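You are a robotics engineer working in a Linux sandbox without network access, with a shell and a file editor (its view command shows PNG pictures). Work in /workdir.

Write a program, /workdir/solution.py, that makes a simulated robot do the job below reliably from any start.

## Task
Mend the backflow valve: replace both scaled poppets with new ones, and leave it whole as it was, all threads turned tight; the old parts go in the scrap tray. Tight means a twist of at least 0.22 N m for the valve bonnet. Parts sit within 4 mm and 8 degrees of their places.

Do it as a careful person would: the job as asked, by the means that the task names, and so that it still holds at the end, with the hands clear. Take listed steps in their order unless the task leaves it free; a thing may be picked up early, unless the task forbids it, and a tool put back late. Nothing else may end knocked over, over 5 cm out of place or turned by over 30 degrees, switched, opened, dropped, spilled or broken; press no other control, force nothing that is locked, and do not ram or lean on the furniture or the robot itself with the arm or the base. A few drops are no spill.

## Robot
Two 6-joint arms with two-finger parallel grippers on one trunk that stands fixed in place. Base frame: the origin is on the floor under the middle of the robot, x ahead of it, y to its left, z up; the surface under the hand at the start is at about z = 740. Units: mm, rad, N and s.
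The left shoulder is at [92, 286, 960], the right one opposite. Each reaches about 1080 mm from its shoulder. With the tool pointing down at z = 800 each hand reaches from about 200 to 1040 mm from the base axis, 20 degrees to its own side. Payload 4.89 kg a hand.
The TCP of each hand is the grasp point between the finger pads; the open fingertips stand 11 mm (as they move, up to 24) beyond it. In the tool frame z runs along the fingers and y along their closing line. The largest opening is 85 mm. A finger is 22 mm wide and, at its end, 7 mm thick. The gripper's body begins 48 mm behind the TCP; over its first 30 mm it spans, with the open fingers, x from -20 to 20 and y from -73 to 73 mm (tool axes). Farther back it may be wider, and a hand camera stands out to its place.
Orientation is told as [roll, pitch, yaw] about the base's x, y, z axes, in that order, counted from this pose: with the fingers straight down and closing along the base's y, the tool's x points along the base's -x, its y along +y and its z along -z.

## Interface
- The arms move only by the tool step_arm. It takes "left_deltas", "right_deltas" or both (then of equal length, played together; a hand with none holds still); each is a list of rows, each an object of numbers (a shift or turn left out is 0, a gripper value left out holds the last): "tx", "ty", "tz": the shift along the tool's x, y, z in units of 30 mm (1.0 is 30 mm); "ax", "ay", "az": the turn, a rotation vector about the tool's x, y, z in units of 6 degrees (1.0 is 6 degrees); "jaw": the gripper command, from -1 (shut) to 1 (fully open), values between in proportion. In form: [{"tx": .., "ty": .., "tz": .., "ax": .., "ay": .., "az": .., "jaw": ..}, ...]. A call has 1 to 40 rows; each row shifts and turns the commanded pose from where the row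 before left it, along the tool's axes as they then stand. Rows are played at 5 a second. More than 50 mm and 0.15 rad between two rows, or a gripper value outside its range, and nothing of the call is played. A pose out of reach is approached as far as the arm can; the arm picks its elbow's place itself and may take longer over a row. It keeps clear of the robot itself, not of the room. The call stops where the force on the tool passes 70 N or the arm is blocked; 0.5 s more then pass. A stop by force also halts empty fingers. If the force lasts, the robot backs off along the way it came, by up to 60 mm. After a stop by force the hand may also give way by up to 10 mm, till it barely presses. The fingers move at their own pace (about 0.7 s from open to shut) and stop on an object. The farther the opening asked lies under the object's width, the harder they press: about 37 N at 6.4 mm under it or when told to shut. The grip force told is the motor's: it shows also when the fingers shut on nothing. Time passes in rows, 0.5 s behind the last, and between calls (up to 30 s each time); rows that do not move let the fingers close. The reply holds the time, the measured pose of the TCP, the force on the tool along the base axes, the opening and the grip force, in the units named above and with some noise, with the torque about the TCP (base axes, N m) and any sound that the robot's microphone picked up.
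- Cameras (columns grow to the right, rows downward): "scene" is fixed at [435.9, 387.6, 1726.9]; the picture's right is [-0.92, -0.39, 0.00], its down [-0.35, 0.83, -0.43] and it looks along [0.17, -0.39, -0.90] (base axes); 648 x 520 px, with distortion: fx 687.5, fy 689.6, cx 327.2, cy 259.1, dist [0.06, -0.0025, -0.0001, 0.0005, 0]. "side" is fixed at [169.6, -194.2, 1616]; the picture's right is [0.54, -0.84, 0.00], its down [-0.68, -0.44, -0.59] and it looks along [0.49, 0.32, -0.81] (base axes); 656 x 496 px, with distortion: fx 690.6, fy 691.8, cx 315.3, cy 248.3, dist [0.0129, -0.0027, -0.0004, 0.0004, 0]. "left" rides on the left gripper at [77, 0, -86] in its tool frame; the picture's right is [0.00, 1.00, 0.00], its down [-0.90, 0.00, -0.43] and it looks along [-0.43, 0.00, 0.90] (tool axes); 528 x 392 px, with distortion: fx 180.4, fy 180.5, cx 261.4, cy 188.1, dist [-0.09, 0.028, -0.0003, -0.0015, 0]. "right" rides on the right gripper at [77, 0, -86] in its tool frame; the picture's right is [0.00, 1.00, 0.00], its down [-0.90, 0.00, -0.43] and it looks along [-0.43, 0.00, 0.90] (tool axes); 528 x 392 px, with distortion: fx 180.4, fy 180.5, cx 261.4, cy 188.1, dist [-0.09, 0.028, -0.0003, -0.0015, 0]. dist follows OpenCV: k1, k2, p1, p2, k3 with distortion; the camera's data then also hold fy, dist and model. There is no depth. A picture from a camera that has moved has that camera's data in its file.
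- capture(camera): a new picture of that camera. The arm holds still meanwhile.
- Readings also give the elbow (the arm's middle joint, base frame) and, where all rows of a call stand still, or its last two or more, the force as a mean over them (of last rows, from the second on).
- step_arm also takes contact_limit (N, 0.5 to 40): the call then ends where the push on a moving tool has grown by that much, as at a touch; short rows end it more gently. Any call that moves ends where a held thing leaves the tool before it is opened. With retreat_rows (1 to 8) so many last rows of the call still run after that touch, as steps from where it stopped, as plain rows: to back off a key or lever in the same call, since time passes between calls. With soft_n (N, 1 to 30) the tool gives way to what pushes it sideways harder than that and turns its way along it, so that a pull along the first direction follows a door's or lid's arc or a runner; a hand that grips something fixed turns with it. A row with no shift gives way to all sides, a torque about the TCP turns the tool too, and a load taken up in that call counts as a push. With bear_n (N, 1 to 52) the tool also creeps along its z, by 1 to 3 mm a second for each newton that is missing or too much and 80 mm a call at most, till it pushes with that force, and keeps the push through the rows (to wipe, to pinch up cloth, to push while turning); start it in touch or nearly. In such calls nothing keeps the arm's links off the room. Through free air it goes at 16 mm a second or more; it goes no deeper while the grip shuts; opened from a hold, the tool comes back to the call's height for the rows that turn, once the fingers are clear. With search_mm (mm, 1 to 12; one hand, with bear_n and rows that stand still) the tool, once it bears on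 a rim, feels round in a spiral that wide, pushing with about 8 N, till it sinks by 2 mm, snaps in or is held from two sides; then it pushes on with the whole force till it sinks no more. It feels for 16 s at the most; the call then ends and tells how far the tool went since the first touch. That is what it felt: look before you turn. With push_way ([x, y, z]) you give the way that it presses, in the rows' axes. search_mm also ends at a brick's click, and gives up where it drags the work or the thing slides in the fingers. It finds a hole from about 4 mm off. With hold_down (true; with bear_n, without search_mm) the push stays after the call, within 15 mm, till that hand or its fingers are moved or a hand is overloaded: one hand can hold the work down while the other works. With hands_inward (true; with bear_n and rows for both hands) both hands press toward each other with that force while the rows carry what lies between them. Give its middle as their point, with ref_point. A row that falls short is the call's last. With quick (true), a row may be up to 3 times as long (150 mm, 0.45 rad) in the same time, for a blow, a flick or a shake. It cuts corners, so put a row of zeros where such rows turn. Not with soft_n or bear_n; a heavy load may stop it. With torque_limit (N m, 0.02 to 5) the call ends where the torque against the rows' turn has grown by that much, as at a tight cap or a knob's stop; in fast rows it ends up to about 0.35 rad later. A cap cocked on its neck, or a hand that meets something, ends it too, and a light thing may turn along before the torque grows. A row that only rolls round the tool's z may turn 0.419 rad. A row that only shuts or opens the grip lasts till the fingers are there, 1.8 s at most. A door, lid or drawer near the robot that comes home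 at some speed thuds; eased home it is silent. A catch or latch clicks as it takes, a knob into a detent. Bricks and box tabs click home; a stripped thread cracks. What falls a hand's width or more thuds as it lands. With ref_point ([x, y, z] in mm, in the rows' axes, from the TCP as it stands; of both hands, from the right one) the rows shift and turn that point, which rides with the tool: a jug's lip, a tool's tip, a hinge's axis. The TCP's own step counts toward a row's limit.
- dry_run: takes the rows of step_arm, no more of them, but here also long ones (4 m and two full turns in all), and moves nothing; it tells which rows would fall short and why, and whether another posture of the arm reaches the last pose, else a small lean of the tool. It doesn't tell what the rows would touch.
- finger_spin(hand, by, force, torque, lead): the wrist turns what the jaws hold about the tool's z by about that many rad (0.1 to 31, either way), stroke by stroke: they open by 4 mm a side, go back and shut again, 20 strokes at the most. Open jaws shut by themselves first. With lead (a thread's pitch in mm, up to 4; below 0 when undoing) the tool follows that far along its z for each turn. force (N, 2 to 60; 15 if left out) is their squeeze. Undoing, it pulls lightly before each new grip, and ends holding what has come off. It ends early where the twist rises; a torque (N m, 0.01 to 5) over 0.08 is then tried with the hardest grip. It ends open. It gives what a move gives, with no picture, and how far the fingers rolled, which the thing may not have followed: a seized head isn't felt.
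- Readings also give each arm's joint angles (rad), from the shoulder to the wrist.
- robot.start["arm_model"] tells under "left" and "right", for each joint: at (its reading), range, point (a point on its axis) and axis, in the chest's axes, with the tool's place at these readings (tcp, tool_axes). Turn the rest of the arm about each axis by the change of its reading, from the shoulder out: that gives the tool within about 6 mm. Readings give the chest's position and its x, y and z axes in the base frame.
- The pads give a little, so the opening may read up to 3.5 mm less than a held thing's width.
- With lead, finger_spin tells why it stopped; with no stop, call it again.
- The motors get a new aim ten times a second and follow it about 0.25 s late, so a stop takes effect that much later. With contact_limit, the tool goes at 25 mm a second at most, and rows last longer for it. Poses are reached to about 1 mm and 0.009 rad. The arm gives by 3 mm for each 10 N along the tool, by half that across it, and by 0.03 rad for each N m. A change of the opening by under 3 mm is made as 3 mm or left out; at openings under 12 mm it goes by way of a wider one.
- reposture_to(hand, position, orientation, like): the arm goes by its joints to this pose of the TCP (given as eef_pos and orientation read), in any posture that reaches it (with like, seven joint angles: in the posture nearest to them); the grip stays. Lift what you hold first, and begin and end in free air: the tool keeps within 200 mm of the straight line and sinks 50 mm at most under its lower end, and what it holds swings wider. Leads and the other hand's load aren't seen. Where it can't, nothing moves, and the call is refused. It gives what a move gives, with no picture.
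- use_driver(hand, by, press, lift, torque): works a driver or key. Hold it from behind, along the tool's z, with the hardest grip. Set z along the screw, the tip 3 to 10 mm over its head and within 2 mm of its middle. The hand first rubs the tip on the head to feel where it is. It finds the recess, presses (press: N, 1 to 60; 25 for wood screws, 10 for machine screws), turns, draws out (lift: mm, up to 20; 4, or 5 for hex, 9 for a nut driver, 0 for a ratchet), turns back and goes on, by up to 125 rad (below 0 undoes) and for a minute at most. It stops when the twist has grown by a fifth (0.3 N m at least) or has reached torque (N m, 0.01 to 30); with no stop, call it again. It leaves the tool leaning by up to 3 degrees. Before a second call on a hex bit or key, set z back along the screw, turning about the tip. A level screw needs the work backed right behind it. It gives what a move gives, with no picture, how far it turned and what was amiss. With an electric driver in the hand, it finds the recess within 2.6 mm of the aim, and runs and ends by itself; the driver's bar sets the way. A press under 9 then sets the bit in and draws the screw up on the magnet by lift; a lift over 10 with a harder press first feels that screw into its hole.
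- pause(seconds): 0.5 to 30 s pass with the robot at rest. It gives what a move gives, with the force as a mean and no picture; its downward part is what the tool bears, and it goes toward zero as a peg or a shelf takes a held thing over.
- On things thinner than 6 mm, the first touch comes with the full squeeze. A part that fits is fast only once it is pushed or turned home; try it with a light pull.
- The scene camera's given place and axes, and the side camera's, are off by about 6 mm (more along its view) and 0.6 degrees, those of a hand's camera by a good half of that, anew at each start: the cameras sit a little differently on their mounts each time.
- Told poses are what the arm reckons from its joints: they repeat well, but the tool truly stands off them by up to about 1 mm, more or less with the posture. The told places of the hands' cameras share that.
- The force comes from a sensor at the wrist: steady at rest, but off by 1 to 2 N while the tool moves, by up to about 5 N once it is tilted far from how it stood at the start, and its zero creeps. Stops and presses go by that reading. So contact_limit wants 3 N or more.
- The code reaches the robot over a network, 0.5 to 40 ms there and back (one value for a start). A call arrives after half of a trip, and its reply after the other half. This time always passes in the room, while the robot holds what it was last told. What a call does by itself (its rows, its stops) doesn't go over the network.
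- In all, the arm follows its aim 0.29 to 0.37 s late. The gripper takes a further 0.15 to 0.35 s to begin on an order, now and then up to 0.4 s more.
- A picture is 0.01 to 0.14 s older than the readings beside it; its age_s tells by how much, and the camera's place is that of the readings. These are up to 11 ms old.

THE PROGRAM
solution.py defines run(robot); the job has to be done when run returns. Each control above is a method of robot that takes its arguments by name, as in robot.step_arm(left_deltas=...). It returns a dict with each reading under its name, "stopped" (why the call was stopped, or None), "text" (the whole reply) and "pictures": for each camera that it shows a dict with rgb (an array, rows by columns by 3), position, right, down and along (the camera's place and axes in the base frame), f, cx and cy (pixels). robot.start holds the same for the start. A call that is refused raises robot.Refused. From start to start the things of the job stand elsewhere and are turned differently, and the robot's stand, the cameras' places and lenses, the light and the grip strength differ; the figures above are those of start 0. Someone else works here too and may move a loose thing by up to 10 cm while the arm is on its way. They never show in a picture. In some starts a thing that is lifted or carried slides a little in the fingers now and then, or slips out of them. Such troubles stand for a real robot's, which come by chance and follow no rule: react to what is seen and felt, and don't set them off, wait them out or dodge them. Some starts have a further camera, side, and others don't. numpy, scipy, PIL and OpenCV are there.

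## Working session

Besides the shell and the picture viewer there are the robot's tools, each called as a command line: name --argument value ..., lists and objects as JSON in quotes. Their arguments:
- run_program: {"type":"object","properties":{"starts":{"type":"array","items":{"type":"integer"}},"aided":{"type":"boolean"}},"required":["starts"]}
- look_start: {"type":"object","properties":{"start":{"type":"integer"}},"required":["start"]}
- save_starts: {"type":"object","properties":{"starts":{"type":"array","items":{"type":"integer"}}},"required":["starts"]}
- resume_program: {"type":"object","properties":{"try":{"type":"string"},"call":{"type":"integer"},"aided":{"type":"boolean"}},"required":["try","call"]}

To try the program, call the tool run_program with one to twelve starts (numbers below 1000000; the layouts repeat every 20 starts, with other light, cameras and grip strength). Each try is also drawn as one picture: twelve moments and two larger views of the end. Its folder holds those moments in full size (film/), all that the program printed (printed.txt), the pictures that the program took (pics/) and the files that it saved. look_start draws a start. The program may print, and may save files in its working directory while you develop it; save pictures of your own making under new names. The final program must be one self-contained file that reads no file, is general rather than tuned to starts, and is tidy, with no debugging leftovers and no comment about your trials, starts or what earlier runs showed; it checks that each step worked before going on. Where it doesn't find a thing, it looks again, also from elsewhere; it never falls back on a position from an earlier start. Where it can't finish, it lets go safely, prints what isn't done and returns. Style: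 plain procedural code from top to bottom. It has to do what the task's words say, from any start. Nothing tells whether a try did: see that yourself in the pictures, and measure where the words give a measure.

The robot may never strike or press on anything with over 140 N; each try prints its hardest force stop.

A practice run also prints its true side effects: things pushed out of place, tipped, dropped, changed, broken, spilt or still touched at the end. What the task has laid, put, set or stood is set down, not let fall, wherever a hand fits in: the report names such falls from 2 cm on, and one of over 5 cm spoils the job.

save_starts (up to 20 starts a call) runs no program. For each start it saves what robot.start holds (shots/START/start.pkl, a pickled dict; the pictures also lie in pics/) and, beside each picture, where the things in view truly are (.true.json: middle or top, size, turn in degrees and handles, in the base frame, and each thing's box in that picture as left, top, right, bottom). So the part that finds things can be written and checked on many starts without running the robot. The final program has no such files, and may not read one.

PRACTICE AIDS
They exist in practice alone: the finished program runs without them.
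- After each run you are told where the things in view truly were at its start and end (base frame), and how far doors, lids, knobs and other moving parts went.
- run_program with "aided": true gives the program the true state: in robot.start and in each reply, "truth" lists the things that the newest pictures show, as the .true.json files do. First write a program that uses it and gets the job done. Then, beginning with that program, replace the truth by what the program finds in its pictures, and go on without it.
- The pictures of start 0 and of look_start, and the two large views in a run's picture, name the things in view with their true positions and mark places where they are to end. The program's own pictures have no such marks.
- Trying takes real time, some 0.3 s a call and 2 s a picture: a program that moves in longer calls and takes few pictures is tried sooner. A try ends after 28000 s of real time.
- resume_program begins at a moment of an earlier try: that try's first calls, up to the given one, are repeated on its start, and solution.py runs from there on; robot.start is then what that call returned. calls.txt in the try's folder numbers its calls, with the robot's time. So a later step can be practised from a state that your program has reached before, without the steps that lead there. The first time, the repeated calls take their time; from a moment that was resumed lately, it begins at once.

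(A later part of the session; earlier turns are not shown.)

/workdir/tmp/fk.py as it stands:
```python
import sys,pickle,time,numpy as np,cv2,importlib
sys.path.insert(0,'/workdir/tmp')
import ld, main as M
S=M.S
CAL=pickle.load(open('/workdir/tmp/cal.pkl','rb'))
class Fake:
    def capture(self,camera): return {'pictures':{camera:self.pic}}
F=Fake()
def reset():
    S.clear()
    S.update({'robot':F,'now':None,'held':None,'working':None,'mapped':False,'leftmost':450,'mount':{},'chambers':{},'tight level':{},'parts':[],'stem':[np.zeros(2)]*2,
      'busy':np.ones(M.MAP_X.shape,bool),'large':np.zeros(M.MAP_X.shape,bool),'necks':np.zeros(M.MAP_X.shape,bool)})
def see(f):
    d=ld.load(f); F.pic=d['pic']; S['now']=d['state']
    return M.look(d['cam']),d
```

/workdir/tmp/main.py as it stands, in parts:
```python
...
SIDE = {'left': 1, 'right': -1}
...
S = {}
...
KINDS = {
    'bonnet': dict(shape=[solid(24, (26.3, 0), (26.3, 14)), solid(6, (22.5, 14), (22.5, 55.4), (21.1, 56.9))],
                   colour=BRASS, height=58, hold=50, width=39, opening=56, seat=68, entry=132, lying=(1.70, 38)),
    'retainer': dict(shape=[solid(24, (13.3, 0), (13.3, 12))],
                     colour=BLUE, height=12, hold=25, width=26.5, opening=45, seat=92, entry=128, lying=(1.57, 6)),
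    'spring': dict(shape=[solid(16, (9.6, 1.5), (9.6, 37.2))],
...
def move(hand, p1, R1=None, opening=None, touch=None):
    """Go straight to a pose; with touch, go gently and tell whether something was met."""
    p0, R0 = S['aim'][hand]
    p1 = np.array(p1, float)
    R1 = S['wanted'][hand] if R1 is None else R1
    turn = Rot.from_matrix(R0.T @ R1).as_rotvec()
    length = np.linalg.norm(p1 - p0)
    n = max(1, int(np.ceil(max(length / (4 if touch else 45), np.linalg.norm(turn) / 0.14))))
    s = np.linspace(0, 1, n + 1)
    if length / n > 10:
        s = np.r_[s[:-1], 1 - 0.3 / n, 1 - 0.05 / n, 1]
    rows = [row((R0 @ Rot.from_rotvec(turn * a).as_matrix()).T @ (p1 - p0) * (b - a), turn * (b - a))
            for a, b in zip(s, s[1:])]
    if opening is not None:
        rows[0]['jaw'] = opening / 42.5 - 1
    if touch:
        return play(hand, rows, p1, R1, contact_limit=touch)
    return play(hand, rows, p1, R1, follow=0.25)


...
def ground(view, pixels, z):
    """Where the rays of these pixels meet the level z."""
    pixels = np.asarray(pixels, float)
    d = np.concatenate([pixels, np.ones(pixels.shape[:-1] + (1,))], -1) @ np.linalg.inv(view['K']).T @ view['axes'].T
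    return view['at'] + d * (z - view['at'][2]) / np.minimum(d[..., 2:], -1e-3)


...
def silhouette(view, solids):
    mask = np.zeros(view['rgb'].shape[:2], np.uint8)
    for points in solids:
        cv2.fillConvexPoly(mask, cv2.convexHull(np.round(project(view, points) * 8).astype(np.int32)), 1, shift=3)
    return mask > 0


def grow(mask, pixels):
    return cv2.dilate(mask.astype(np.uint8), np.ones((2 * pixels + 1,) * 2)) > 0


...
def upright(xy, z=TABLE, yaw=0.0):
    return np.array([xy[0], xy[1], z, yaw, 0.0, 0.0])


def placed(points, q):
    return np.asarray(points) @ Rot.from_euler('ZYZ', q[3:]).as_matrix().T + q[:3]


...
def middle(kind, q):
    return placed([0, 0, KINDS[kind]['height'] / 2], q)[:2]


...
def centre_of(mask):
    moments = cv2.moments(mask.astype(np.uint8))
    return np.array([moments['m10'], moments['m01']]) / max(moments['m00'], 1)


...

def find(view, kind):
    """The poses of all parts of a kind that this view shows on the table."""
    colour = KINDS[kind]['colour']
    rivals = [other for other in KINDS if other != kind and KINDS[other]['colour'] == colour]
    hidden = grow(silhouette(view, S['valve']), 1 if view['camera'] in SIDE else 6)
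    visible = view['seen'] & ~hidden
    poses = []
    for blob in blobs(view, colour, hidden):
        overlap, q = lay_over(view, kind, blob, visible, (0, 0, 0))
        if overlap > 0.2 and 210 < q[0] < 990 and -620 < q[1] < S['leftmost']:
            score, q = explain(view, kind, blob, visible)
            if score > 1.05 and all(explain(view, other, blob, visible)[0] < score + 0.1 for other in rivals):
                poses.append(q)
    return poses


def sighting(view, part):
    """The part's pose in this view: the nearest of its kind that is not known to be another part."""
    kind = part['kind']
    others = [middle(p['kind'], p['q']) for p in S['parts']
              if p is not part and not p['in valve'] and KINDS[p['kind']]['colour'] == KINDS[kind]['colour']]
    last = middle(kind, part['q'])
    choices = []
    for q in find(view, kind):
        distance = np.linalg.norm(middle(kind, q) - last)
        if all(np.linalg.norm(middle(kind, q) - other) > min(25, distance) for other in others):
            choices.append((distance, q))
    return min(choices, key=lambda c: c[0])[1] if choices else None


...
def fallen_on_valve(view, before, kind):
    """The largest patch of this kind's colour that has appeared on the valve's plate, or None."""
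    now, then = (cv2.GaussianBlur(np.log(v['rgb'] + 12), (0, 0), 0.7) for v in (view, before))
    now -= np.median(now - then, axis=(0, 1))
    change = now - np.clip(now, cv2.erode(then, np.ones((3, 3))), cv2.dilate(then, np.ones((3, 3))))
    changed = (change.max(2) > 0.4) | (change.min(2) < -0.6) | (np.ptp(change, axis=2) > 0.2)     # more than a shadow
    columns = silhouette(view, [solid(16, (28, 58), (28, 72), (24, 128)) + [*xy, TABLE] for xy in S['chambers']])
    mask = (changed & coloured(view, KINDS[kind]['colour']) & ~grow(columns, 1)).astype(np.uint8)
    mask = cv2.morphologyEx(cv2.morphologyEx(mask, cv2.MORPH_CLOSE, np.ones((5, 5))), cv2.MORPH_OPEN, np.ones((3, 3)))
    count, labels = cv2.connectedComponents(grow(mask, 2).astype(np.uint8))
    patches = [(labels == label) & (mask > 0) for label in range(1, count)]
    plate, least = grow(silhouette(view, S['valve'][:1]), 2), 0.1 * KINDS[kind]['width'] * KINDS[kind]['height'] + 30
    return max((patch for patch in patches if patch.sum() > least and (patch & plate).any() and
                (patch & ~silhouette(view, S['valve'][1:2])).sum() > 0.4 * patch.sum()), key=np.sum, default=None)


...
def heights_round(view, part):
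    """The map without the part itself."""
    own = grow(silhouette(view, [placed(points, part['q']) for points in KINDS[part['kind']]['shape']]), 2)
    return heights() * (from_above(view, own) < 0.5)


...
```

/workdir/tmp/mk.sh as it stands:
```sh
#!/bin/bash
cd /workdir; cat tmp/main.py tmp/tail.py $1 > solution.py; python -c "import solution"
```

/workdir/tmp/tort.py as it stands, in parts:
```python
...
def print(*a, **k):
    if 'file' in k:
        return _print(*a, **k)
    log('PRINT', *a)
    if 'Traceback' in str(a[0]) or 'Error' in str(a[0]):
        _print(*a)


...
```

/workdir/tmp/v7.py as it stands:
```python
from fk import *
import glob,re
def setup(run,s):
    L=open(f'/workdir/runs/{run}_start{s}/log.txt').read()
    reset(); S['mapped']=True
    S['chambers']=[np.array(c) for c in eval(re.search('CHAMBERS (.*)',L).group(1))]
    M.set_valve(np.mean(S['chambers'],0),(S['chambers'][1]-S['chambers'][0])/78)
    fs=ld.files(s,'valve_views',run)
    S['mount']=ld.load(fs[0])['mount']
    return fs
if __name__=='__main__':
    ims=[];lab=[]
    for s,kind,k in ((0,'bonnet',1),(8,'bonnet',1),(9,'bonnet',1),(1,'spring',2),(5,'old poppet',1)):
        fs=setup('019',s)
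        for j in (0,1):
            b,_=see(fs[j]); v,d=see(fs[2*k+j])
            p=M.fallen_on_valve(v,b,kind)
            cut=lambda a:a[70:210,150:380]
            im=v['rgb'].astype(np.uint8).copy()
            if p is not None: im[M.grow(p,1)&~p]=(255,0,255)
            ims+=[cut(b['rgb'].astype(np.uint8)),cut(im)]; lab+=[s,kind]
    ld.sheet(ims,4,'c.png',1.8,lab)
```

View /workdir/tmp/c.png

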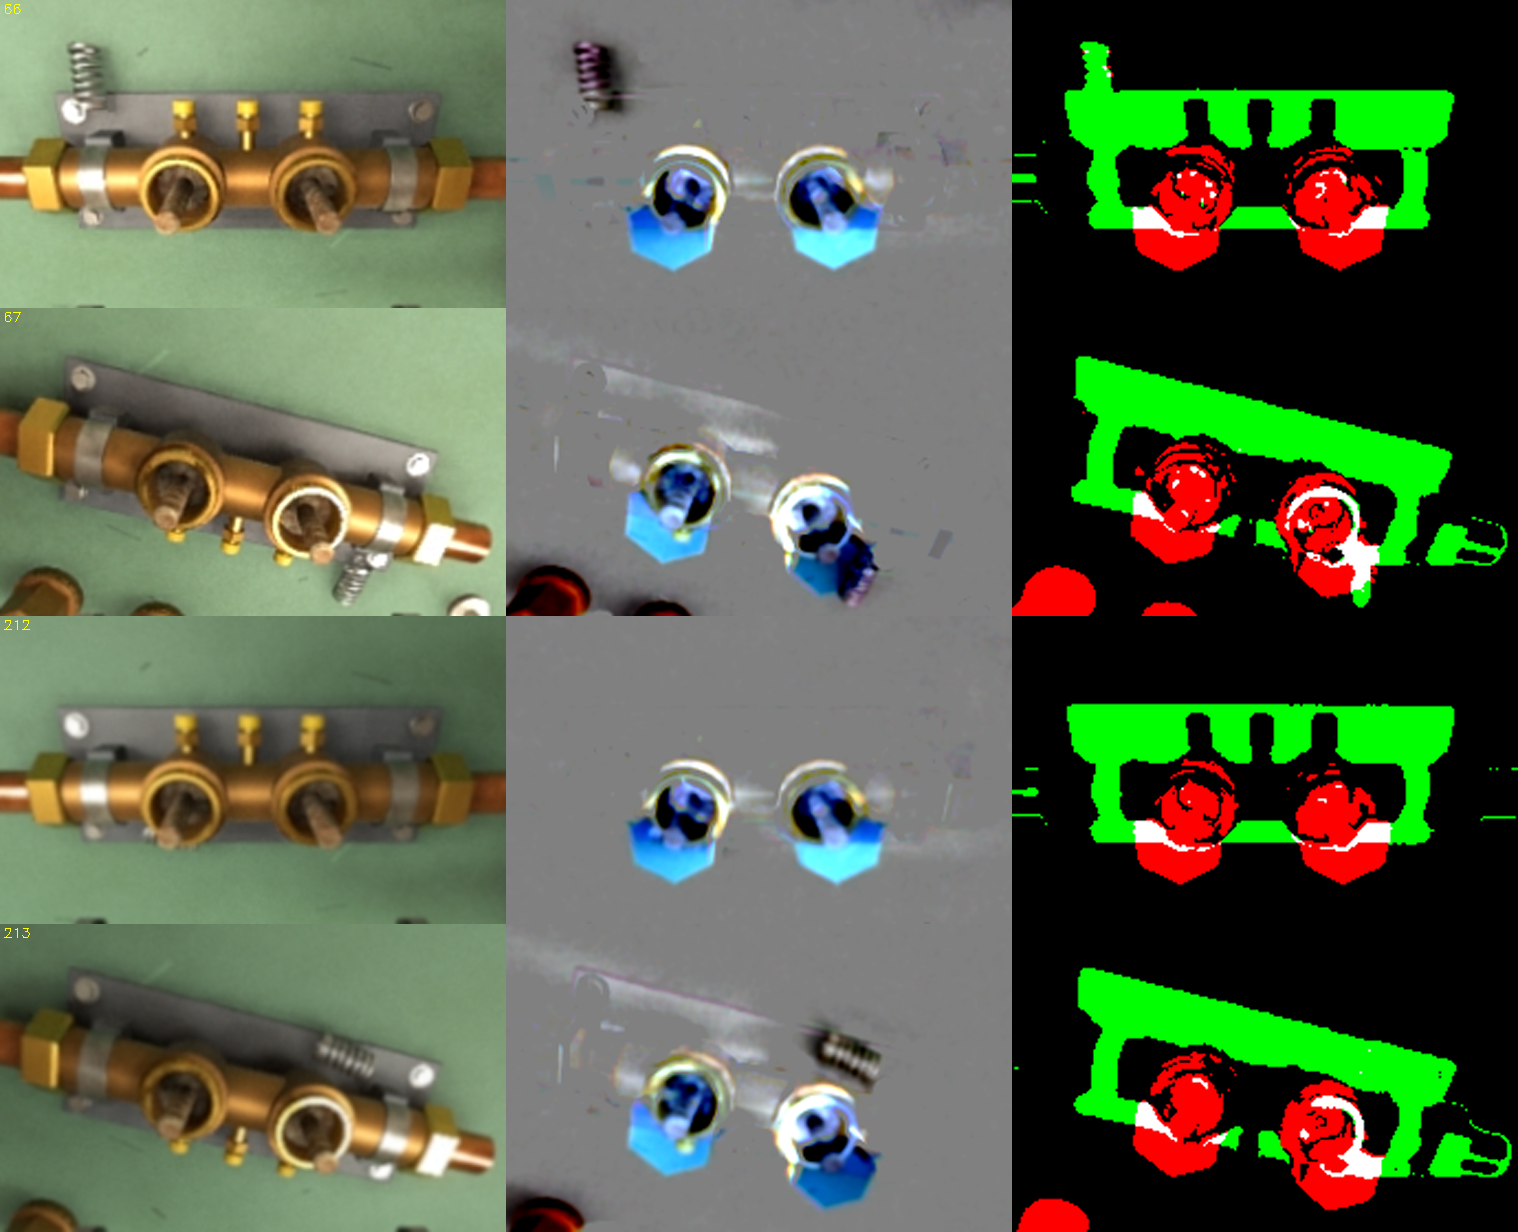

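```bash
cd /workdir/tmp; cat > ed.py <<'E'
s=open('main.py').read()
def rep(a,b,n=1):
    global s
    assert s.count(a)==n,(a,s.count(a))
    s=s.replace(a,b)
rep('''    changed = (change.max(2) > 0.4) | (change.min(2) < -0.6) | (np.ptp(change, axis=2) > 0.2)     # more than a shadow
''','''    changed = (change.max(2) > 0.4) | (change.min(2) < -0.6) | (np.ptp(change, axis=2) > 0.2)     # more than a shadow
    new, old = (cv2.blur(np.abs(grey - cv2.GaussianBlur(grey, (0, 0), 1.5)), (3, 3)) for grey in (now.mean(2), then.mean(2)))
    changed |= new > A * cv2.dilate(old, np.ones((3, 3))) + B                                # or a spring's coils
''')
rep("S = {}\n","S = {}\nA,B=1,0.03\n")
rep('''    return length / (4 if touch else 45)''','',0)
rep("length / (4 if touch else 45)","length / (min(0.7 * touch, 4) if touch else 45)")
open('main.py','w').write(s)
E
python ed.py; cat > w4.py <<'E'
from v7 import *
TN = {'bonnet': 'valve bonnet', 'retainer': 'spring retainer', 'spring': 'valve spring', 'new poppet': 'poppet', 'old poppet': 'scaled poppet'}
data=[]
for d0 in sorted(glob.glob('/workdir/runs/019_*')+glob.glob('/workdir/runs/02[01]_*')):
    run,s=d0.split('/')[-1].split('_start')
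    fs=setup(run,s); ref=[see(f)[0] for f in fs[:2]]
    seen=set()
    for k in range(2,len(fs)-1,2):
        vs=[see(fs[k+j]) for j in (0,1)]
        T=[t for v,d in vs for t in d['truth'] or []]
        key=str([(t['name'],np.round(np.array(t['centre'])/4).tolist()) for t in T])
        if key in seen or not T: continue
        seen.add(key)
        data.append((run,s,k,[v for v,d in vs],ref,T,list(S['chambers']),list(S['valve'])))
print(len(data))
for M.A,M.B in ((9,9),(1,0.03),(1,0.02),(1.2,0.012),(1,0.012),(0.7,0.02)):
    out=[];tp=0
    for run,s,k,vs,ref,T,S['chambers'],S['valve'] in data:
        c=np.mean(S['chambers'],0)
        for kind in TN:
            true=[np.array(t['centre']) for t in T if t['name']==TN[kind] and min(np.linalg.norm(np.array(t['centre'][:2])-x) for x in S['chambers'])>15]
            on=[t for t in true if abs(t[0]-c[0])<62 and abs(t[1]-c[1])<140]
            hits=[(v,M.fallen_on_valve(v,b,kind)) for v,b in zip(vs,ref)]
            hits=[h for h in hits if h[1] is not None]
            if hits:
                v,p=max(hits,key=lambda h:h[1].sum())
                xy=M.ground(v,M.centre_of(p),746+M.KINDS[kind]['width']/2)[:2]
                e=min([np.linalg.norm(t[:2]-xy) for t in true],default=999)
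                if e>12:
                    if not(kind=='new poppet' and any(t['name']=='valve spring' and np.linalg.norm(t['centre'][:2]-xy)<15 for t in T)):
                        out.append(f'FP {run}/{s}/{k} {kind[:5]} {p.sum()} {np.round(xy-c)} e{e:.0f}')
                else: tp+=1
            elif on: out.append(f'MISS {run}/{s}/{k} {kind[:5]} {np.round(on[0][:2]-c)}')
    print(M.A,M.B,'tp',tp,'fp',sum(o[0]=='F' for o in out),'miss',sum(o[0]=='M' for o in out)); print('   ','; '.join(out)[:1100])
E
python w4.py
```

```text
Traceback (most recent call last):
  File "/workdir/tmp/w4.py", line 11, in <module>
    key=str([(t['name'],np.round(np.array(t['centre'])/4).tolist()) for t in T])
                                          ~^^^^^^^^^^
KeyError: 'centre'
```

```bash
cd /workdir/tmp; sed -i "s/for t in d\['truth'\] or \[\]\]/for t in d['truth'] or [] if 'centre' in t]/" w4.py; python w4.py
```

```text
78
9 9 tp 23 fp 7 miss 6
    FP 020/0/14 old p 432 [-52.  82.] e999; FP 020/2/8 old p 448 [47. 55.] e999; MISS 020/3/10 sprin [ 33. -25.]; MISS 020/5/10 sprin [42. 58.]; FP 021/0/4 old p 1586 [-79. -70.] e999; FP 021/1/8 old p 1589 [-59. -80.] e999; MISS 021/2/4 sprin [ -59. -102.]; FP 021/2/8 old p 644 [-68.  97.] e999; FP 021/3/8 old p 530 [51. 55.] e999; MISS 021/6/12 sprin [ 39. -57.]; MISS 021/6/14 sprin [ 39. -57.]; MISS 021/6/22 sprin [ 39. -57.]; FP 021/9/2 old p 258 [-62.  12.] e999
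1 0.03 tp 36 fp 7 miss 0
    FP 020/0/14 old p 432 [-52.  82.] e999; FP 020/2/8 old p 449 [47. 55.] e999; FP 021/0/4 old p 1586 [-79. -70.] e999; FP 021/1/8 old p 1589 [-59. -80.] e999; FP 021/2/8 old p 645 [-68.  97.] e999; FP 021/3/8 old p 531 [51. 55.] e999; FP 021/9/2 old p 258 [-62.  12.] e999
1 0.02 tp 36 fp 9 miss 0
    FP 020/0/14 old p 439 [-52.  83.] e999; FP 020/2/8 old p 451 [47. 55.] e999; FP 021/0/4 sprin 124 [-48. -69.] e169; FP 021/0/4 new p 124 [-48. -70.] e206; FP 021/0/4 old p 1586 [-79. -70.] e999; FP 021/1/8 old p 1590 [-59. -80.] e999; FP 021/2/8 old p 645 [-68.  97.] e999; FP 021/3/8 old p 540 [51. 55.] e999; FP 021/9/2 old p 258 [-62.  12.] e999
1.2 0.012 tp 36 fp 9 miss 0
    FP 020/0/14 old p 439 [-52.  83.] e999; FP 020/2/8 old p 453 [47. 55.] e999; FP 021/0/4 sprin 127 [-48. -70.] e169; FP 021/0/4 new p 127 [-48. -71.] e205; FP 021/0/4 old p 1586 [-79. -70.] e999; FP 021/1/8 old p 1590 [-59. -80.] e999; FP 021/2/8 old p 645 [-68.  97.] e999; FP 021/3/8 old p 536 [51. 55.] e999; FP 021/9/2 old p 280 [-61.  10.] e999
1 0.012 tp 35 fp 14 miss 0
    FP 020/0/2 sprin 137 [-49. -60.] e155; FP 020/0/2 new p 137 [-49. -61.] e211; FP 020/0/6 sprin 167 [-28. 103.] e130; FP 020/0/6 new p 167 [-27. 105.] e194; FP 020/0/14 old p 439 [-52.  83.] e999; FP 020/2/8 old p 459 [46. 55.] e999; FP 021/0/4 sprin 144 [-49. -68.] e168; FP 021/0/4 new p 144 [-48. -69.] e206; FP 021/0/4 old p 1586 [-79. -70.] e999; FP 021/1/8 old p 1604 [-59. -80.] e999; FP 021/2/8 old p 645 [-68.  97.] e999; FP 021/3/8 old p 541 [50. 55.] e999; FP 021/6/22 sprin 210 [ 40. -44.] e12; FP 021/9/2 old p 280 [-61.  10.] e999
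0.7 0.02 tp 35 fp 24 miss 0
    FP 019/0/6 sprin 120 [  39. -111.] e999; FP 019/0/6 new p 120 [  38. -113.] e109; FP 020/0/2 sprin 157 [-50. -61.] e155; FP 020/0/2 new p 157 [-49. -62.] e211; FP 020/0/4 sprin 272 [ -32. -105.] e198; FP 020/0/4 new p 272 [ -31. -107.] e177; FP 020/0/6 sprin 210 [-29. 103.] e131; FP 020/0/6 new p 210 [-28. 105.] e193; FP 020/0/14 old p 439 [-52.  83.] e999; FP 020/2/8 old p 460 [46. 55.] e999; FP 020/3/2 sprin 151 [  29. -101.] e295; FP 020/3/2 new p 151 [  28. -103.] e190; FP 021/0/4 sprin 183 [-50. -63.] e166; FP 021/0/4 new p 183 [-49. -64.] e210; FP 021/0/4 old p 1586 [-79. -70.] e999; FP 021/1/8 old p 1606 [-59. -80.] e999; FP 021/2/8 old p 645 [-68.  97.] e999; FP 021/3/6 sprin 123 [ 40. 108.] e201; FP 021/3/6 new p 123 [ 39. 109.] e369; FP 021/3/8 old p 620 [46. 58.] e999; FP 021/6/22 sprin 211 [ 40. -44.] e12; FP 021/9/2 old p 280 [-61.  10.] e999; FP 021/9/6 sprin 196 [  30. -101.] e253; FP 021/9/6 new p 196 [  29. -103.] e81
```

```bash
cd /workdir/tmp; cat > ed.py <<'E'
s=open('main.py').read()
def rep(a,b,n=1):
    global s
    assert s.count(a)==n,(a,s.count(a))
    s=s.replace(a,b)
rep('''    changed |= new > A * cv2.dilate(old, np.ones((3, 3))) + B                                # or a spring's coils
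''','''    changed |= new > cv2.dilate(old, np.ones((3, 3))) + 0.03        # or a spring's coils
''')
rep("S = {}\nA,B=1,0.03\n","S = {}\n")
rep('''def find(view, kind):
    """The poses of all parts of a kind that this view shows on the table."""
''','''def solids_of(part):
    return [placed(points, part['q']) for points in KINDS[part['kind']]['shape']]


def find(view, kind, known=()):
    """The poses of all parts of a kind that this view shows on the table, apart from the known solids."""
''')
rep('''    hidden = grow(silhouette(view, S['valve']), 1 if view['camera'] in SIDE else 6)
''','''    hidden = grow(silhouette(view, [*S['valve'], *known]), 1 if view['camera'] in SIDE else 6)
''')
rep('''    others = [middle(p['kind'], p['q']) for p in S['parts']
              if p is not part and not p['in valve'] and KINDS[p['kind']]['colour'] == KINDS[kind]['colour']]
    last = middle(kind, part['q'])
    choices = []
    for q in find(view, kind):
        distance = np.linalg.norm(middle(kind, q) - last)
        if all(np.linalg.norm(middle(kind, q) - other) > min(25, distance) for other in others):
            choices.append((distance, q))
    return min(choices, key=lambda c: c[0])[1] if choices else None
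''','''    others = [p for p in S['parts'] if p is not part and not p['in valve'] and KINDS[p['kind']]['colour'] == KINDS[kind]['colour']]
    for known in ([], [points for other in others for points in solids_of(other)]):      # two may look like one
        choices = []
        for q in find(view, kind, known):
            distance = np.linalg.norm(middle(kind, q) - middle(kind, part['q']))
            if all(np.linalg.norm(middle(kind, q) - middle(p['kind'], p['q'])) > min(25, distance) for p in others):
                choices.append((distance, q))
        if choices:
            return min(choices, key=lambda c: c[0])[1]
    return None
''')
rep('''    own = grow(silhouette(view, [placed(points, part['q']) for points in KINDS[part['kind']]['shape']]), 2)
''','''    own = grow(silhouette(view, solids_of(part)), 2)
''')
open('main.py','w').write(s)
E
python ed.py; cat > w5.py <<'E'
from v7 import *
fs=setup('021',5)
c=np.mean(S['chambers'],0)
S['parts']=[{'kind':'bonnet','in valve':False,'q':M.upright([544,-35],740,np.radians(-91+90))},{'kind':'bonnet','in valve':False,'q':M.upright(c+[-130,215])}]
for n in range(110,120):
    f=glob.glob(f'/workdir/runs/021_start5/s{n:03d}_*.pkl')[0]
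    v,d=see(f)
    q=M.sighting(v,S['parts'][1])
    print(n,d['cam'],None if q is None else (M.middle('bonnet',q)-c,np.degrees(q[3:])))
E
python w5.py
```

```text
110 left (array([-129.20962637,   95.78279729]), array([89.34809981, 97.40282517, 33.32301848]))
111 left (array([-129.64097019,   95.46431739]), array([89.83279225, 97.40282517, 31.09821463]))
112 scene (array([-145.62173665,   97.43136442]), array([88.00331085, 97.40282517, 32.24329217]))
113 side (array([-129.04190819,   96.51725505]), array([ 75.0892707 ,  97.40282517, -21.83049202]))
114 left (array([-129.53329125,   94.54778816]), array([88.58438169, 97.40282517, 30.12759686]))
115 left (array([-129.21908138,   94.60293518]), array([88.34882234, 97.40282517, 32.8732099 ]))
116 left (array([-126.40415669,   92.04212162]), array([-50.1640679 ,  97.40282517,  26.0916556 ]))
117 left None
118 left (array([-128.84992448,   96.04319113]), array([73.24106063, 97.40282517, 41.84522714]))
119 left (array([-127.81209985,   88.98993778]), array([ 72.73569398,  97.40282517, -34.69738539]))
```

```bash
cd /workdir; tmp/mk.sh
```

```text
(no output)
```

run_program --starts '[200,201,202,203,204,205,206,207,208,209,210,211]'

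```text
start 200: the program ran to its end; ended at 787 s after 495 calls; force stops 0; side effects: none; picture: runs/022_start200/film.png
truly, at the start (base frame, mm): poppet middle [733.0, -85.0, 774.0], turned 117.0 degrees; poppet middle [635.0, -213.0, 774.0], turned 69.0 degrees; valve bonnet middle [595.0, 114.0, 831.0], turned -90.0 degrees; valve bonnet middle [595.0, 36.0, 831.0], turned -90.0 degrees; scrap top [635.0, 375.0, 744.0], turned -90.0 degrees; scrap tray middle [635.0, 375.0, 752.0], turned -90.0 degrees
truly, at the end (base frame, mm): poppet middle [595.0, 36.0, 818.0], turned 117.0 degrees; poppet middle [596.0, 114.0, 818.0], turned 69.0 degrees; valve bonnet middle [595.0, 114.0, 831.0], turned -32.0 degrees; valve bonnet middle [595.0, 36.0, 831.0], turned -91.0 degrees; scaled poppet middle [636.0, 398.0, 778.0], turned -90.0 degrees; scaled poppet middle [596.0, 354.0, 778.0], turned -90.0 degrees; scrap top [635.0, 375.0, 744.0], turned -90.0 degrees; scrap tray middle [635.0, 375.0, 752.0], turned -90.0 degrees
bonnet 1 is tight at 0.56 N m
bonnet 2 is tight at 0.60 N m
the valve is mended
clock 787.1 cpu 11 pics 82

start 201: the program ran to its end; ended at 776 s after 491 calls; force stops 0; side effects: none; picture: runs/022_start201/film.png
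truly, at the start (base frame, mm): poppet middle [505.0, -109.0, 774.0], turned 5.0 degrees; poppet middle [776.0, -417.0, 774.0], turned 166.0 degrees; valve bonnet middle [595.0, -36.0, 831.0], turned -90.0 degrees; valve bonnet middle [595.0, -114.0, 831.0], turned -90.0 degrees; scrap top [635.0, 225.0, 744.0], turned -90.0 degrees; scrap tray middle [635.0, 225.0, 752.0], turned -90.0 degrees
truly, at the end (base frame, mm): poppet middle [595.0, -37.0, 818.0], turned 6.0 degrees; poppet middle [596.0, -115.0, 818.0], turned 166.0 degrees; valve bonnet middle [595.0, -36.0, 831.0], turned -151.0 degrees; valve bonnet middle [595.0, -114.0, 831.0], turned -151.0 degrees; scaled poppet middle [655.0, 218.0, 778.0], turned -90.0 degrees; scaled poppet middle [596.0, 202.0, 778.0], turned -90.0 degrees; scrap top [635.0, 225.0, 744.0], turned -90.0 degrees; scrap tray middle [635.0, 225.0, 752.0], turned -90.0 degrees
bonnet 1 is tight at 0.53 N m
bonnet 2 is tight at 0.52 N m
the valve is mended
clock 776.3 cpu 12 pics 80

start 202: the program ran to its end; ended at 740 s after 445 calls; force stops 0; side effects: none; picture: runs/022_start202/film.png
truly, at the start (base frame, mm): poppet middle [533.0, -177.0, 774.0], turned 153.0 degrees; poppet middle [625.0, -188.0, 774.0], turned -70.0 degrees; valve bonnet middle [695.0, 64.0, 831.0], turned -90.0 degrees; valve bonnet middle [695.0, -14.0, 831.0], turned -90.0 degrees; scrap top [735.0, 325.0, 744.0], turned -90.0 degrees; scrap tray middle [735.0, 325.0, 752.0], turned -90.0 degrees
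truly, at the end (base frame, mm): poppet middle [696.0, 64.0, 818.0], turned 153.0 degrees; poppet middle [696.0, -14.0, 818.0], turned -71.0 degrees; valve bonnet middle [695.0, 64.0, 831.0], turned -151.0 degrees; valve bonnet middle [695.0, -14.0, 831.0], turned -91.0 degrees; scaled poppet middle [760.0, 302.0, 778.0], turned -90.0 degrees; scaled poppet middle [696.0, 302.0, 778.0], turned -90.0 degrees; scrap top [735.0, 325.0, 744.0], turned -90.0 degrees; scrap tray middle [735.0, 325.0, 752.0], turned -90.0 degrees
bonnet 1 is tight at 0.55 N m
bonnet 2 is tight at 0.57 N m
the valve is mended
clock 739.5 cpu 10 pics 68

start 203: the program ran to its end; ended at 821 s after 513 calls; force stops 0; side effects: none; picture: runs/022_start203/film.png
truly, at the start (base frame, mm): poppet middle [760.0, -284.0, 774.0], turned 120.0 degrees; poppet middle [636.0, -297.0, 774.0], turned -94.0 degrees; valve bonnet middle [695.0, 14.0, 831.0], turned -90.0 degrees; valve bonnet middle [695.0, -64.0, 831.0], turned -90.0 degrees; scrap top [735.0, 275.0, 744.0], turned -90.0 degrees; scrap tray middle [735.0, 275.0, 752.0], turned -90.0 degrees
truly, at the end (base frame, mm): poppet middle [695.0, -65.0, 818.0], turned 120.0 degrees; poppet middle [696.0, 14.0, 818.0], turned -95.0 degrees; valve bonnet middle [695.0, 14.0, 831.0], turned -151.0 degrees; valve bonnet middle [695.0, -64.0, 831.0], turned -151.0 degrees; scaled poppet middle [748.0, 290.0, 778.0], turned -90.0 degrees; scaled poppet middle [696.0, 254.0, 778.0], turned -90.0 degrees; scrap top [735.0, 275.0, 744.0], turned -90.0 degrees; scrap tray middle [735.0, 275.0, 752.0], turned -90.0 degrees
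bonnet 1 is tight at 0.81 N m
bonnet 2 is tight at 0.58 N m
the valve is mended
clock 821.5 cpu 13 pics 85

start 204: the program ran to its end; ended at 844 s after 525 calls; force stops 0; side effects: none; picture: runs/022_start204/film.png
truly, at the start (base frame, mm): poppet middle [603.0, -262.0, 774.0], turned -78.0 degrees; poppet middle [459.0, -249.0, 774.0], turned -117.0 degrees; valve bonnet middle [595.0, 64.0, 831.0], turned -90.0 degrees; valve bonnet middle [595.0, -14.0, 831.0], turned -90.0 degrees; scrap top [635.0, 325.0, 744.0], turned -90.0 degrees; scrap tray middle [635.0, 325.0, 752.0], turned -90.0 degrees
truly, at the end (base frame, mm): poppet middle [596.0, -14.0, 818.0], turned -78.0 degrees; poppet middle [595.0, 64.0, 818.0], turned -117.0 degrees; valve bonnet middle [595.0, 64.0, 831.0], turned -92.0 degrees; valve bonnet middle [595.0, -14.0, 831.0], turned -152.0 degrees; scaled poppet middle [644.0, 342.0, 778.0], turned -90.0 degrees; scaled poppet middle [595.0, 301.0, 778.0], turned -90.0 degrees; scrap top [635.0, 325.0, 744.0], turned -90.0 degrees; scrap tray middle [635.0, 325.0, 752.0], turned -90.0 degrees
the retainer slipped out of the fingers
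bonnet 1 is tight at 0.62 N m
bonnet 2 is tight at 0.59 N m
the valve is mended
clock 844.2 cpu 13 pics 90

start 205: the program ran to its end; ended at 803 s after 494 calls; force stops 0; side effects: none; picture: runs/022_start205/film.png
truly, at the start (base frame, mm): poppet middle [619.0, -363.0, 774.0], turned 18.0 degrees; poppet middle [800.0, -28.0, 774.0], turned -87.0 degrees; valve bonnet middle [695.0, -36.0, 831.0], turned -90.0 degrees; valve bonnet middle [695.0, -114.0, 831.0], turned -90.0 degrees; scrap top [735.0, 225.0, 744.0], turned -90.0 degrees; scrap tray middle [735.0, 225.0, 752.0], turned -90.0 degrees
truly, at the end (base frame, mm): poppet middle [696.0, -114.0, 818.0], turned 18.0 degrees; poppet middle [695.0, -36.0, 818.0], turned -87.0 degrees; valve bonnet middle [695.0, -36.0, 831.0], turned -151.0 degrees; valve bonnet middle [695.0, -114.0, 831.0], turned -31.0 degrees; scaled poppet middle [696.0, 242.0, 778.0], turned -89.0 degrees; scaled poppet middle [748.0, 202.0, 778.0], turned -90.0 degrees; scrap top [735.0, 225.0, 744.0], turned -90.0 degrees
bonnet 1 is tight at 0.55 N m
bonnet 2 is tight at 0.54 N m
the valve is mended
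clock 802.7 cpu 11 pics 81

start 206: the program ran to its end; ended at 809 s after 497 calls; force stops 0; side effects: none; picture: runs/022_start206/film.png
truly, at the start (base frame, mm): poppet middle [549.0, -12.0, 774.0], turned -145.0 degrees; poppet middle [688.0, -206.0, 774.0], turned 38.0 degrees; valve bonnet middle [695.0, 114.0, 831.0], turned -90.0 degrees; valve bonnet middle [695.0, 36.0, 831.0], turned -90.0 degrees; scrap top [735.0, 375.0, 744.0], turned -90.0 degrees; scrap tray middle [735.0, 375.0, 752.0], turned -90.0 degrees
truly, at the end (base frame, mm): poppet middle [695.0, 114.0, 818.0], turned -145.0 degrees; poppet middle [696.0, 36.0, 818.0], turned 38.0 degrees; valve bonnet middle [695.0, 114.0, 831.0], turned -152.0 degrees; valve bonnet middle [695.0, 36.0, 831.0], turned -92.0 degrees; scaled poppet middle [760.0, 354.0, 778.0], turned -90.0 degrees; scaled poppet middle [696.0, 354.0, 778.0], turned -90.0 degrees; scrap top [735.0, 375.0, 744.0], turned -90.0 degrees; scrap tray middle [735.0, 375.0, 752.0], turned -90.0 degrees
bonnet 1 is tight at 0.59 N m
the bonnet is no longer where it was
bonnet 2 is tight at 0.58 N m
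the valve is mended
clock 809.0 cpu 13 pics 83

start 207: the program ran to its end; ended at 773 s after 491 calls; force stops 0; side effects: none; picture: runs/022_start207/film.png
truly, at the start (base frame, mm): poppet middle [747.0, -88.0, 774.0], turned 88.0 degrees; poppet middle [492.0, -213.0, 774.0], turned 124.0 degrees; valve bonnet middle [595.0, 14.0, 831.0], turned -90.0 degrees; valve bonnet middle [595.0, -64.0, 831.0], turned -90.0 degrees; scrap top [635.0, 275.0, 744.0], turned -90.0 degrees; scrap tray middle [635.0, 275.0, 752.0], turned -90.0 degrees
truly, at the end (base frame, mm): poppet middle [595.0, -64.0, 818.0], turned 88.0 degrees; poppet middle [595.0, 14.0, 818.0], turned 124.0 degrees; valve bonnet middle [595.0, 14.0, 831.0], turned -152.0 degrees; valve bonnet middle [595.0, -64.0, 831.0], turned -152.0 degrees; scaled poppet middle [640.0, 298.0, 778.0], turned -90.0 degrees; scaled poppet middle [596.0, 254.0, 778.0], turned -90.0 degrees; scrap top [635.0, 275.0, 744.0], turned -90.0 degrees; scrap tray middle [635.0, 275.0, 752.0], turned -90.0 degrees
bonnet 1 is tight at 0.52 N m
bonnet 2 is tight at 0.49 N m
the valve is mended
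clock 773.4 cpu 11 pics 80

start 208: the program ran to its end; ended at 774 s after 492 calls; force stops 0; side effects: none; picture: runs/022_start208/film.png
truly, at the start (base frame, mm): poppet middle [773.0, -138.0, 774.0], turned -164.0 degrees; poppet middle [390.0, -152.0, 774.0], turned -143.0 degrees; valve bonnet middle [595.0, -36.0, 831.0], turned -90.0 degrees; valve bonnet middle [595.0, -114.0, 831.0], turned -90.0 degrees; scrap top [635.0, 225.0, 744.0], turned -90.0 degrees; scrap tray middle [635.0, 225.0, 752.0], turned -90.0 degrees
truly, at the end (base frame, mm): poppet middle [596.0, -115.0, 818.0], turned -164.0 degrees; poppet middle [595.0, -37.0, 818.0], turned -143.0 degrees; valve bonnet middle [595.0, -36.0, 831.0], turned -152.0 degrees; valve bonnet middle [595.0, -114.0, 831.0], turned -152.0 degrees; scaled poppet middle [656.0, 218.0, 778.0], turned -90.0 degrees; scaled poppet middle [596.0, 202.0, 778.0], turned -90.0 degrees; scrap top [635.0, 225.0, 744.0], turned -90.0 degrees; scrap tray middle [635.0, 225.0, 752.0], turned -90.0 degrees
bonnet 1 is tight at 0.56 N m
bonnet 2 is tight at 0.56 N m
the valve is mended
clock 774.4 cpu 11 pics 80

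start 209: the program ran to its end; ended at 713 s after 447 calls; force stops 0; side effects: none; picture: runs/022_start209/film.png
truly, at the start (base frame, mm): poppet middle [749.0, 112.0, 774.0], turned -154.0 degrees; poppet middle [754.0, -41.0, 774.0], turned -81.0 degrees; valve bonnet middle [645.0, 114.0, 831.0], turned -90.0 degrees; valve bonnet middle [645.0, 36.0, 831.0], turned -90.0 degrees; scrap top [685.0, 375.0, 744.0], turned -90.0 degrees; scrap tray middle [685.0, 375.0, 752.0], turned -90.0 degrees
truly, at the end (base frame, mm): poppet middle [645.0, 114.0, 818.0], turned -154.0 degrees; poppet middle [646.0, 36.0, 818.0], turned -80.0 degrees; valve bonnet middle [645.0, 114.0, 831.0], turned -152.0 degrees; valve bonnet middle [645.0, 36.0, 831.0], turned -92.0 degrees; scaled poppet middle [712.0, 354.0, 778.0], turned -90.0 degrees; scaled poppet middle [647.0, 354.0, 778.0], turned -91.0 degrees; scrap top [685.0, 375.0, 744.0], turned -90.0 degrees; scrap tray middle [685.0, 375.0, 752.0], turned -90.0 degrees
bonnet 1 is tight at 0.53 N m
bonnet 2 is tight at 0.53 N m
the valve is mended
clock 712.9 cpu 10 pics 68

start 210: the program ran to its end; ended at 807 s after 519 calls; force stops 0; side effects: none; picture: runs/022_start210/film.png
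truly, at the start (base frame, mm): poppet middle [600.0, -377.0, 774.0], turned -142.0 degrees; poppet middle [716.0, -163.0, 774.0], turned -138.0 degrees; valve bonnet middle [695.0, 64.0, 831.0], turned -90.0 degrees; valve bonnet middle [695.0, -14.0, 831.0], turned -90.0 degrees; scrap top [735.0, 325.0, 744.0], turned -90.0 degrees; scrap tray middle [735.0, 325.0, 752.0], turned -90.0 degrees
truly, at the end (base frame, mm): poppet middle [696.0, 63.0, 818.0], turned -142.0 degrees; poppet middle [695.0, -15.0, 818.0], turned -78.0 degrees; valve bonnet middle [695.0, 64.0, 831.0], turned 148.0 degrees; valve bonnet middle [695.0, -14.0, 831.0], turned -92.0 degrees; scaled poppet middle [748.0, 335.0, 778.0], turned -90.0 degrees; scaled poppet middle [696.0, 302.0, 778.0], turned -91.0 degrees; scrap top [735.0, 325.0, 744.0], turned -90.0 degrees; scrap tray middle [735.0, 325.0, 752.0], turned -90.0 degrees
the bonnet slipped out of the fingers
the retainer is no longer where it was
bonnet 1 is tight at 0.54 N m
bonnet 2 is tight at 0.56 N m
the valve is mended
clock 806.5 cpu 12 pics 84

start 211: the program ran to its end; ended at 817 s after 510 calls; force stops 0; side effects: none; picture: runs/022_start211/film.png
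truly, at the start (base frame, mm): poppet middle [603.0, -318.0, 774.0], turned -175.0 degrees; poppet middle [772.0, -172.0, 774.0], turned 141.0 degrees; valve bonnet middle [645.0, 14.0, 831.0], turned -90.0 degrees; valve bonnet middle [645.0, -64.0, 831.0], turned -90.0 degrees; scrap top [685.0, 275.0, 744.0], turned -90.0 degrees; scrap tray middle [685.0, 275.0, 752.0], turned -90.0 degrees; leaflet middle [904.0, 94.0, 873.0], turned -88.0 degrees
truly, at the end (base frame, mm): poppet middle [645.0, 14.0, 818.0], turned -174.0 degrees; poppet middle [645.0, -64.0, 818.0], turned 141.0 degrees; valve bonnet middle [645.0, 14.0, 831.0], turned -33.0 degrees; valve bonnet middle [645.0, -64.0, 831.0], turned -92.0 degrees; scaled poppet middle [705.0, 282.0, 778.0], turned -90.0 degrees; scaled poppet middle [648.0, 254.0, 778.0], turned -90.0 degrees; scrap top [685.0, 275.0, 744.0], turned -90.0 degrees; scrap tray middle [685.0, 275.0, 752.0], turned -90.0 degrees
bonnet 1 is tight at 0.52 N m
bonnet 2 is tight at 0.55 N m
the valve is mended
clock 816.7 cpu 12 pics 85
```

```bash
cd /workdir; grep -n "screw_on" runs/022_start203/log.txt | grep -v "travel\|PIC" | head -34 | cut -c1-200; grep -oh "heard: [a-z ]*" runs/*/log.txt | sort | uniq -c; grep -h "unscrew>stroke" runs/022_start20[0-5]/log.txt | awk '{for(i=1;i<=NF;i++) if($i=="T") printf "%s ",$(i+1)}'
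```

```text
524:#421 screw_on l 638.8 p [696.5, -64.0, 857.7] o [0.004, 0.002, 0.0] j 0.482 F [-0.8, -0.8, -3.1] T 0.0 w 38.7 | stopped in row 21 (left hand): touch; .. the row's line, as far along as the tool go
525:#422 screw_on>release l 640.1 p [696.5, -64.1, 857.8] o [0.004, 0.002, 0.0] j 0.482 F [-0.1, 0.0, 0.0] T -0.01 w 56.3 | 
529:#426 screw_on>feel_bonnet l 646.3 p [695.8, -64.4, 890.2] o [0.005, 0.002, 0.0] j 0.483 F [-0.3, -0.4, 0.5] T -0.01 w 0.0 | stopped in row 8 (left hand): touch; .. the row's line, as far along as 
530:#427 screw_on>feel_bonnet l 647.6 p [695.6, -64.5, 904.7] o [0.004, 0.002, 0.0] j 0.483 F [0.1, 0.0, -0.4] T -0.03 w 0.0 | 
538:#432 screw_on>grip_bonnet l 652.7 p [695.6, -64.5, 908.2] o [0.004, -0.001, -0.002] j 0.483 F [-0.1, -0.3, -0.4] T -0.01 w 56.3 | 
539:#433 screw_on>grip_bonnet l 654.6 p [695.7, -64.5, 908.0] o [-0.002, 0.0, 2.089] j 2.573 F [0.0, -0.4, -0.7] T -0.03 w 56.3 | 
540:#434 screw_on>grip_bonnet l 657.9 p [695.7, -64.7, 858.4] o [-0.002, 0.0, 2.086] j 2.569 F [-0.4, -0.4, 0.1] T -0.01 w 56.3 | 
541:#435 screw_on>grip_bonnet l 659.9 p [695.4, -64.9, 858.6] o [-0.002, 0.0, 2.086] j 2.569 F [-1.6, -0.8, 0.1] T 0.0 w 39.0 | 
542:#436 screw_on>stroke l 663.4 p [695.9, -64.2, 856.9] o [0.0, 0.002, 2.803] j -2.997 F [0.4, 2.4, -0.3] T 0.03 w 39.0 | 
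543:#437 screw_on>wind_back l 664.9 p [695.9, -64.6, 857.9] o [0.0, 0.002, 2.803] j -2.997 F [-0.4, -0.3, -0.5] T -0.02 w 56.3 | 
544:#438 screw_on>wind_back l 668.1 p [696.0, -64.6, 857.8] o [0.0, 0.0, 1.761] j 2.243 F [0.0, -0.1, -0.3] T -0.01 w 57.0 | 
545:#439 screw_on>wind_back l 669.6 p [695.4, -64.6, 857.9] o [0.003, 0.0, 1.756] j 2.238 F [-1.1, 0.0, -0.1] T -0.04 w 39.0 | 
546:#440 screw_on>stroke l 672.8 p [695.7, -64.2, 856.0] o [0.004, 0.0, 2.798] j -3.005 F [0.0, 0.9, -0.4] T 0.03 w 39.0 | 
547:#441 screw_on>wind_back l 674.1 p [695.7, -64.2, 856.0] o [0.003, 0.0, 2.796] j -3.005 F [0.2, 0.0, -0.3] T -0.02 w 57.0 | 
548:#442 screw_on>wind_back l 677.4 p [695.5, -64.2, 855.7] o [-0.001, 0.002, 1.758] j 2.241 F [-0.1, -0.2, -0.9] T -0.02 w 57.0 | 
549:#443 screw_on>wind_back l 679.4 p [695.2, -64.5, 856.2] o [0.002, 0.002, 1.753] j 2.236 F [-3.6, 1.4, -0.1] T -0.02 w 38.7 | 
550:#444 screw_on>stroke l 682.7 p [695.6, -64.2, 854.5] o [0.002, 0.003, 2.799] j -3.002 F [0.6, 0.1, -0.5] T 0.02 w 38.7 | 
551:#445 screw_on>wind_back l 684.0 p [695.6, -64.2, 854.5] o [0.002, 0.003, 2.799] j -3.002 F [-0.2, -0.2, -0.2] T -0.01 w 57.0 | 
552:#446 screw_on>wind_back l 687.2 p [695.7, -64.4, 855.1] o [0.0, -0.003, 1.753] j 2.236 F [0.1, -0.5, -0.5] T -0.02 w 57.0 | 
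553:#447 screw_on>wind_back l 689.5 p [695.3, -64.7, 855.2] o [0.001, -0.004, 1.749] j 2.232 F [-3.0, 0.5, 0.1] T -0.03 w 38.7 | 
554:#448 screw_on>stroke l 691.0 p [694.5, -64.2, 854.7] o [0.003, 0.0, 0.449] j 0.932 F [-4.7, 1.8, 0.1] T 0.03 w 38.7 | 
555:#449 screw_on>stroke l 700.4 p [694.7, -63.7, 854.1] o [0.003, 0.002, -1.037] j -0.553 F [-3.9, 3.4, 0.5] T 0.39 w 38.7 | 
556:#450 screw_on>stroke l 701.6 p [694.9, -64.0, 854.1] o [0.0, 0.003, -1.079] j -0.595 F [-0.4, -1.3, 0.3] T 0.12 w 39.0 | stopped in row 4 (left hand): the torque grew by the amount asked; the comm
557:#451 screw_on l 702.5 p [694.9, -64.0, 854.1] o [0.0, 0.003, -1.079] j -0.595 F [-0.2, -1.6, -0.2] T 0.81 w 39.0 | 
558:#452 screw_on l 703.7 p [694.9, -64.0, 854.1] o [0.0, 0.004, -1.105] j -0.621 F [0.1, -0.3, -0.1] T -0.02 w 56.3 | 
563:#457 screw_on>feel_bonnet l 711.7 p [696.1, -64.1, 884.3] o [0.005, 0.0, -0.005] j 0.48 F [0.2, -0.1, 0.9] T 0.0 w 0.0 | stopped in row 9 (left hand): touch; .. the row's line, as far along as the
564:#458 screw_on>feel_bonnet l 712.9 p [695.7, -64.2, 904.9] o [0.005, -0.002, -0.005] j 0.48 F [0.0, -0.2, -0.4] T -0.02 w 0.0 | 
585:#473 screw_on l 737.7 p [695.0, 14.2, 857.9] o [-0.005, 0.0, -0.002] j 0.387 F [0.1, -0.6, -2.7] T 0.01 w 38.7 | stopped in row 21 (left hand): touch; .. the row's line, as far along as the tool g
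586:#474 screw_on>release l 739.2 p [695.0, 14.2, 857.9] o [-0.005, 0.0, -0.002] j 0.387 F [0.2, -0.1, -0.6] T 0.0 w 56.3 | 
590:#478 screw_on>feel_bonnet l 745.6 p [695.5, 14.4, 889.9] o [-0.002, 0.0, 0.0] j 0.387 F [-0.1, 0.1, 0.5] T 0.0 w 0.0 | stopped in row 8 (left hand): touch; .. the row's line, as far along as the t
591:#479 screw_on>feel_bonnet l 746.8 p [695.5, 14.4, 905.1] o [-0.004, 0.0, 0.0] j 0.387 F [0.5, 0.2, -0.7] T -0.01 w 0.0 | 
599:#484 screw_on>grip_bonnet l 752.0 p [695.9, 14.0, 908.2] o [0.004, 0.0, -0.002] j 0.389 F [0.1, -0.2, -0.3] T -0.02 w 56.3 | 
600:#485 screw_on>grip_bonnet l 753.8 p [695.6, 14.0, 908.1] o [0.0, -0.001, 2.094] j 2.485 F [0.1, -0.8, -0.5] T -0.02 w 56.3 | 
601:#486 screw_on>grip_bonnet l 757.1 p [695.9, 13.9, 856.8] o [0.0, -0.002, 2.091] j 2.482 F [-0.1, -0.5, -0.4] T -0.02 w 56.3 | 
     17 heard: thud
     16 heard: thud 
-0.05 -0.04 -0.05 0.0 -0.05 -0.05 -0.06 -0.01 -0.07 -0.07 -0.08 -0.03 -0.07 -0.05 -0.06 -0.04 -0.05 -0.06 -0.06 -0.01 -0.07 -0.08 -0.07 -0.02 -0.03 -0.06 -0.06 -0.03 -0.06 -0.07 -0.05 -0.02 -0.05 -0.06 -0.06 -0.03 -0.04 -0.07 -0.07 -0.03 -0.04 -0.03 -0.04 -0.02 -0.02 -0.04 -0.04 0.01 
```

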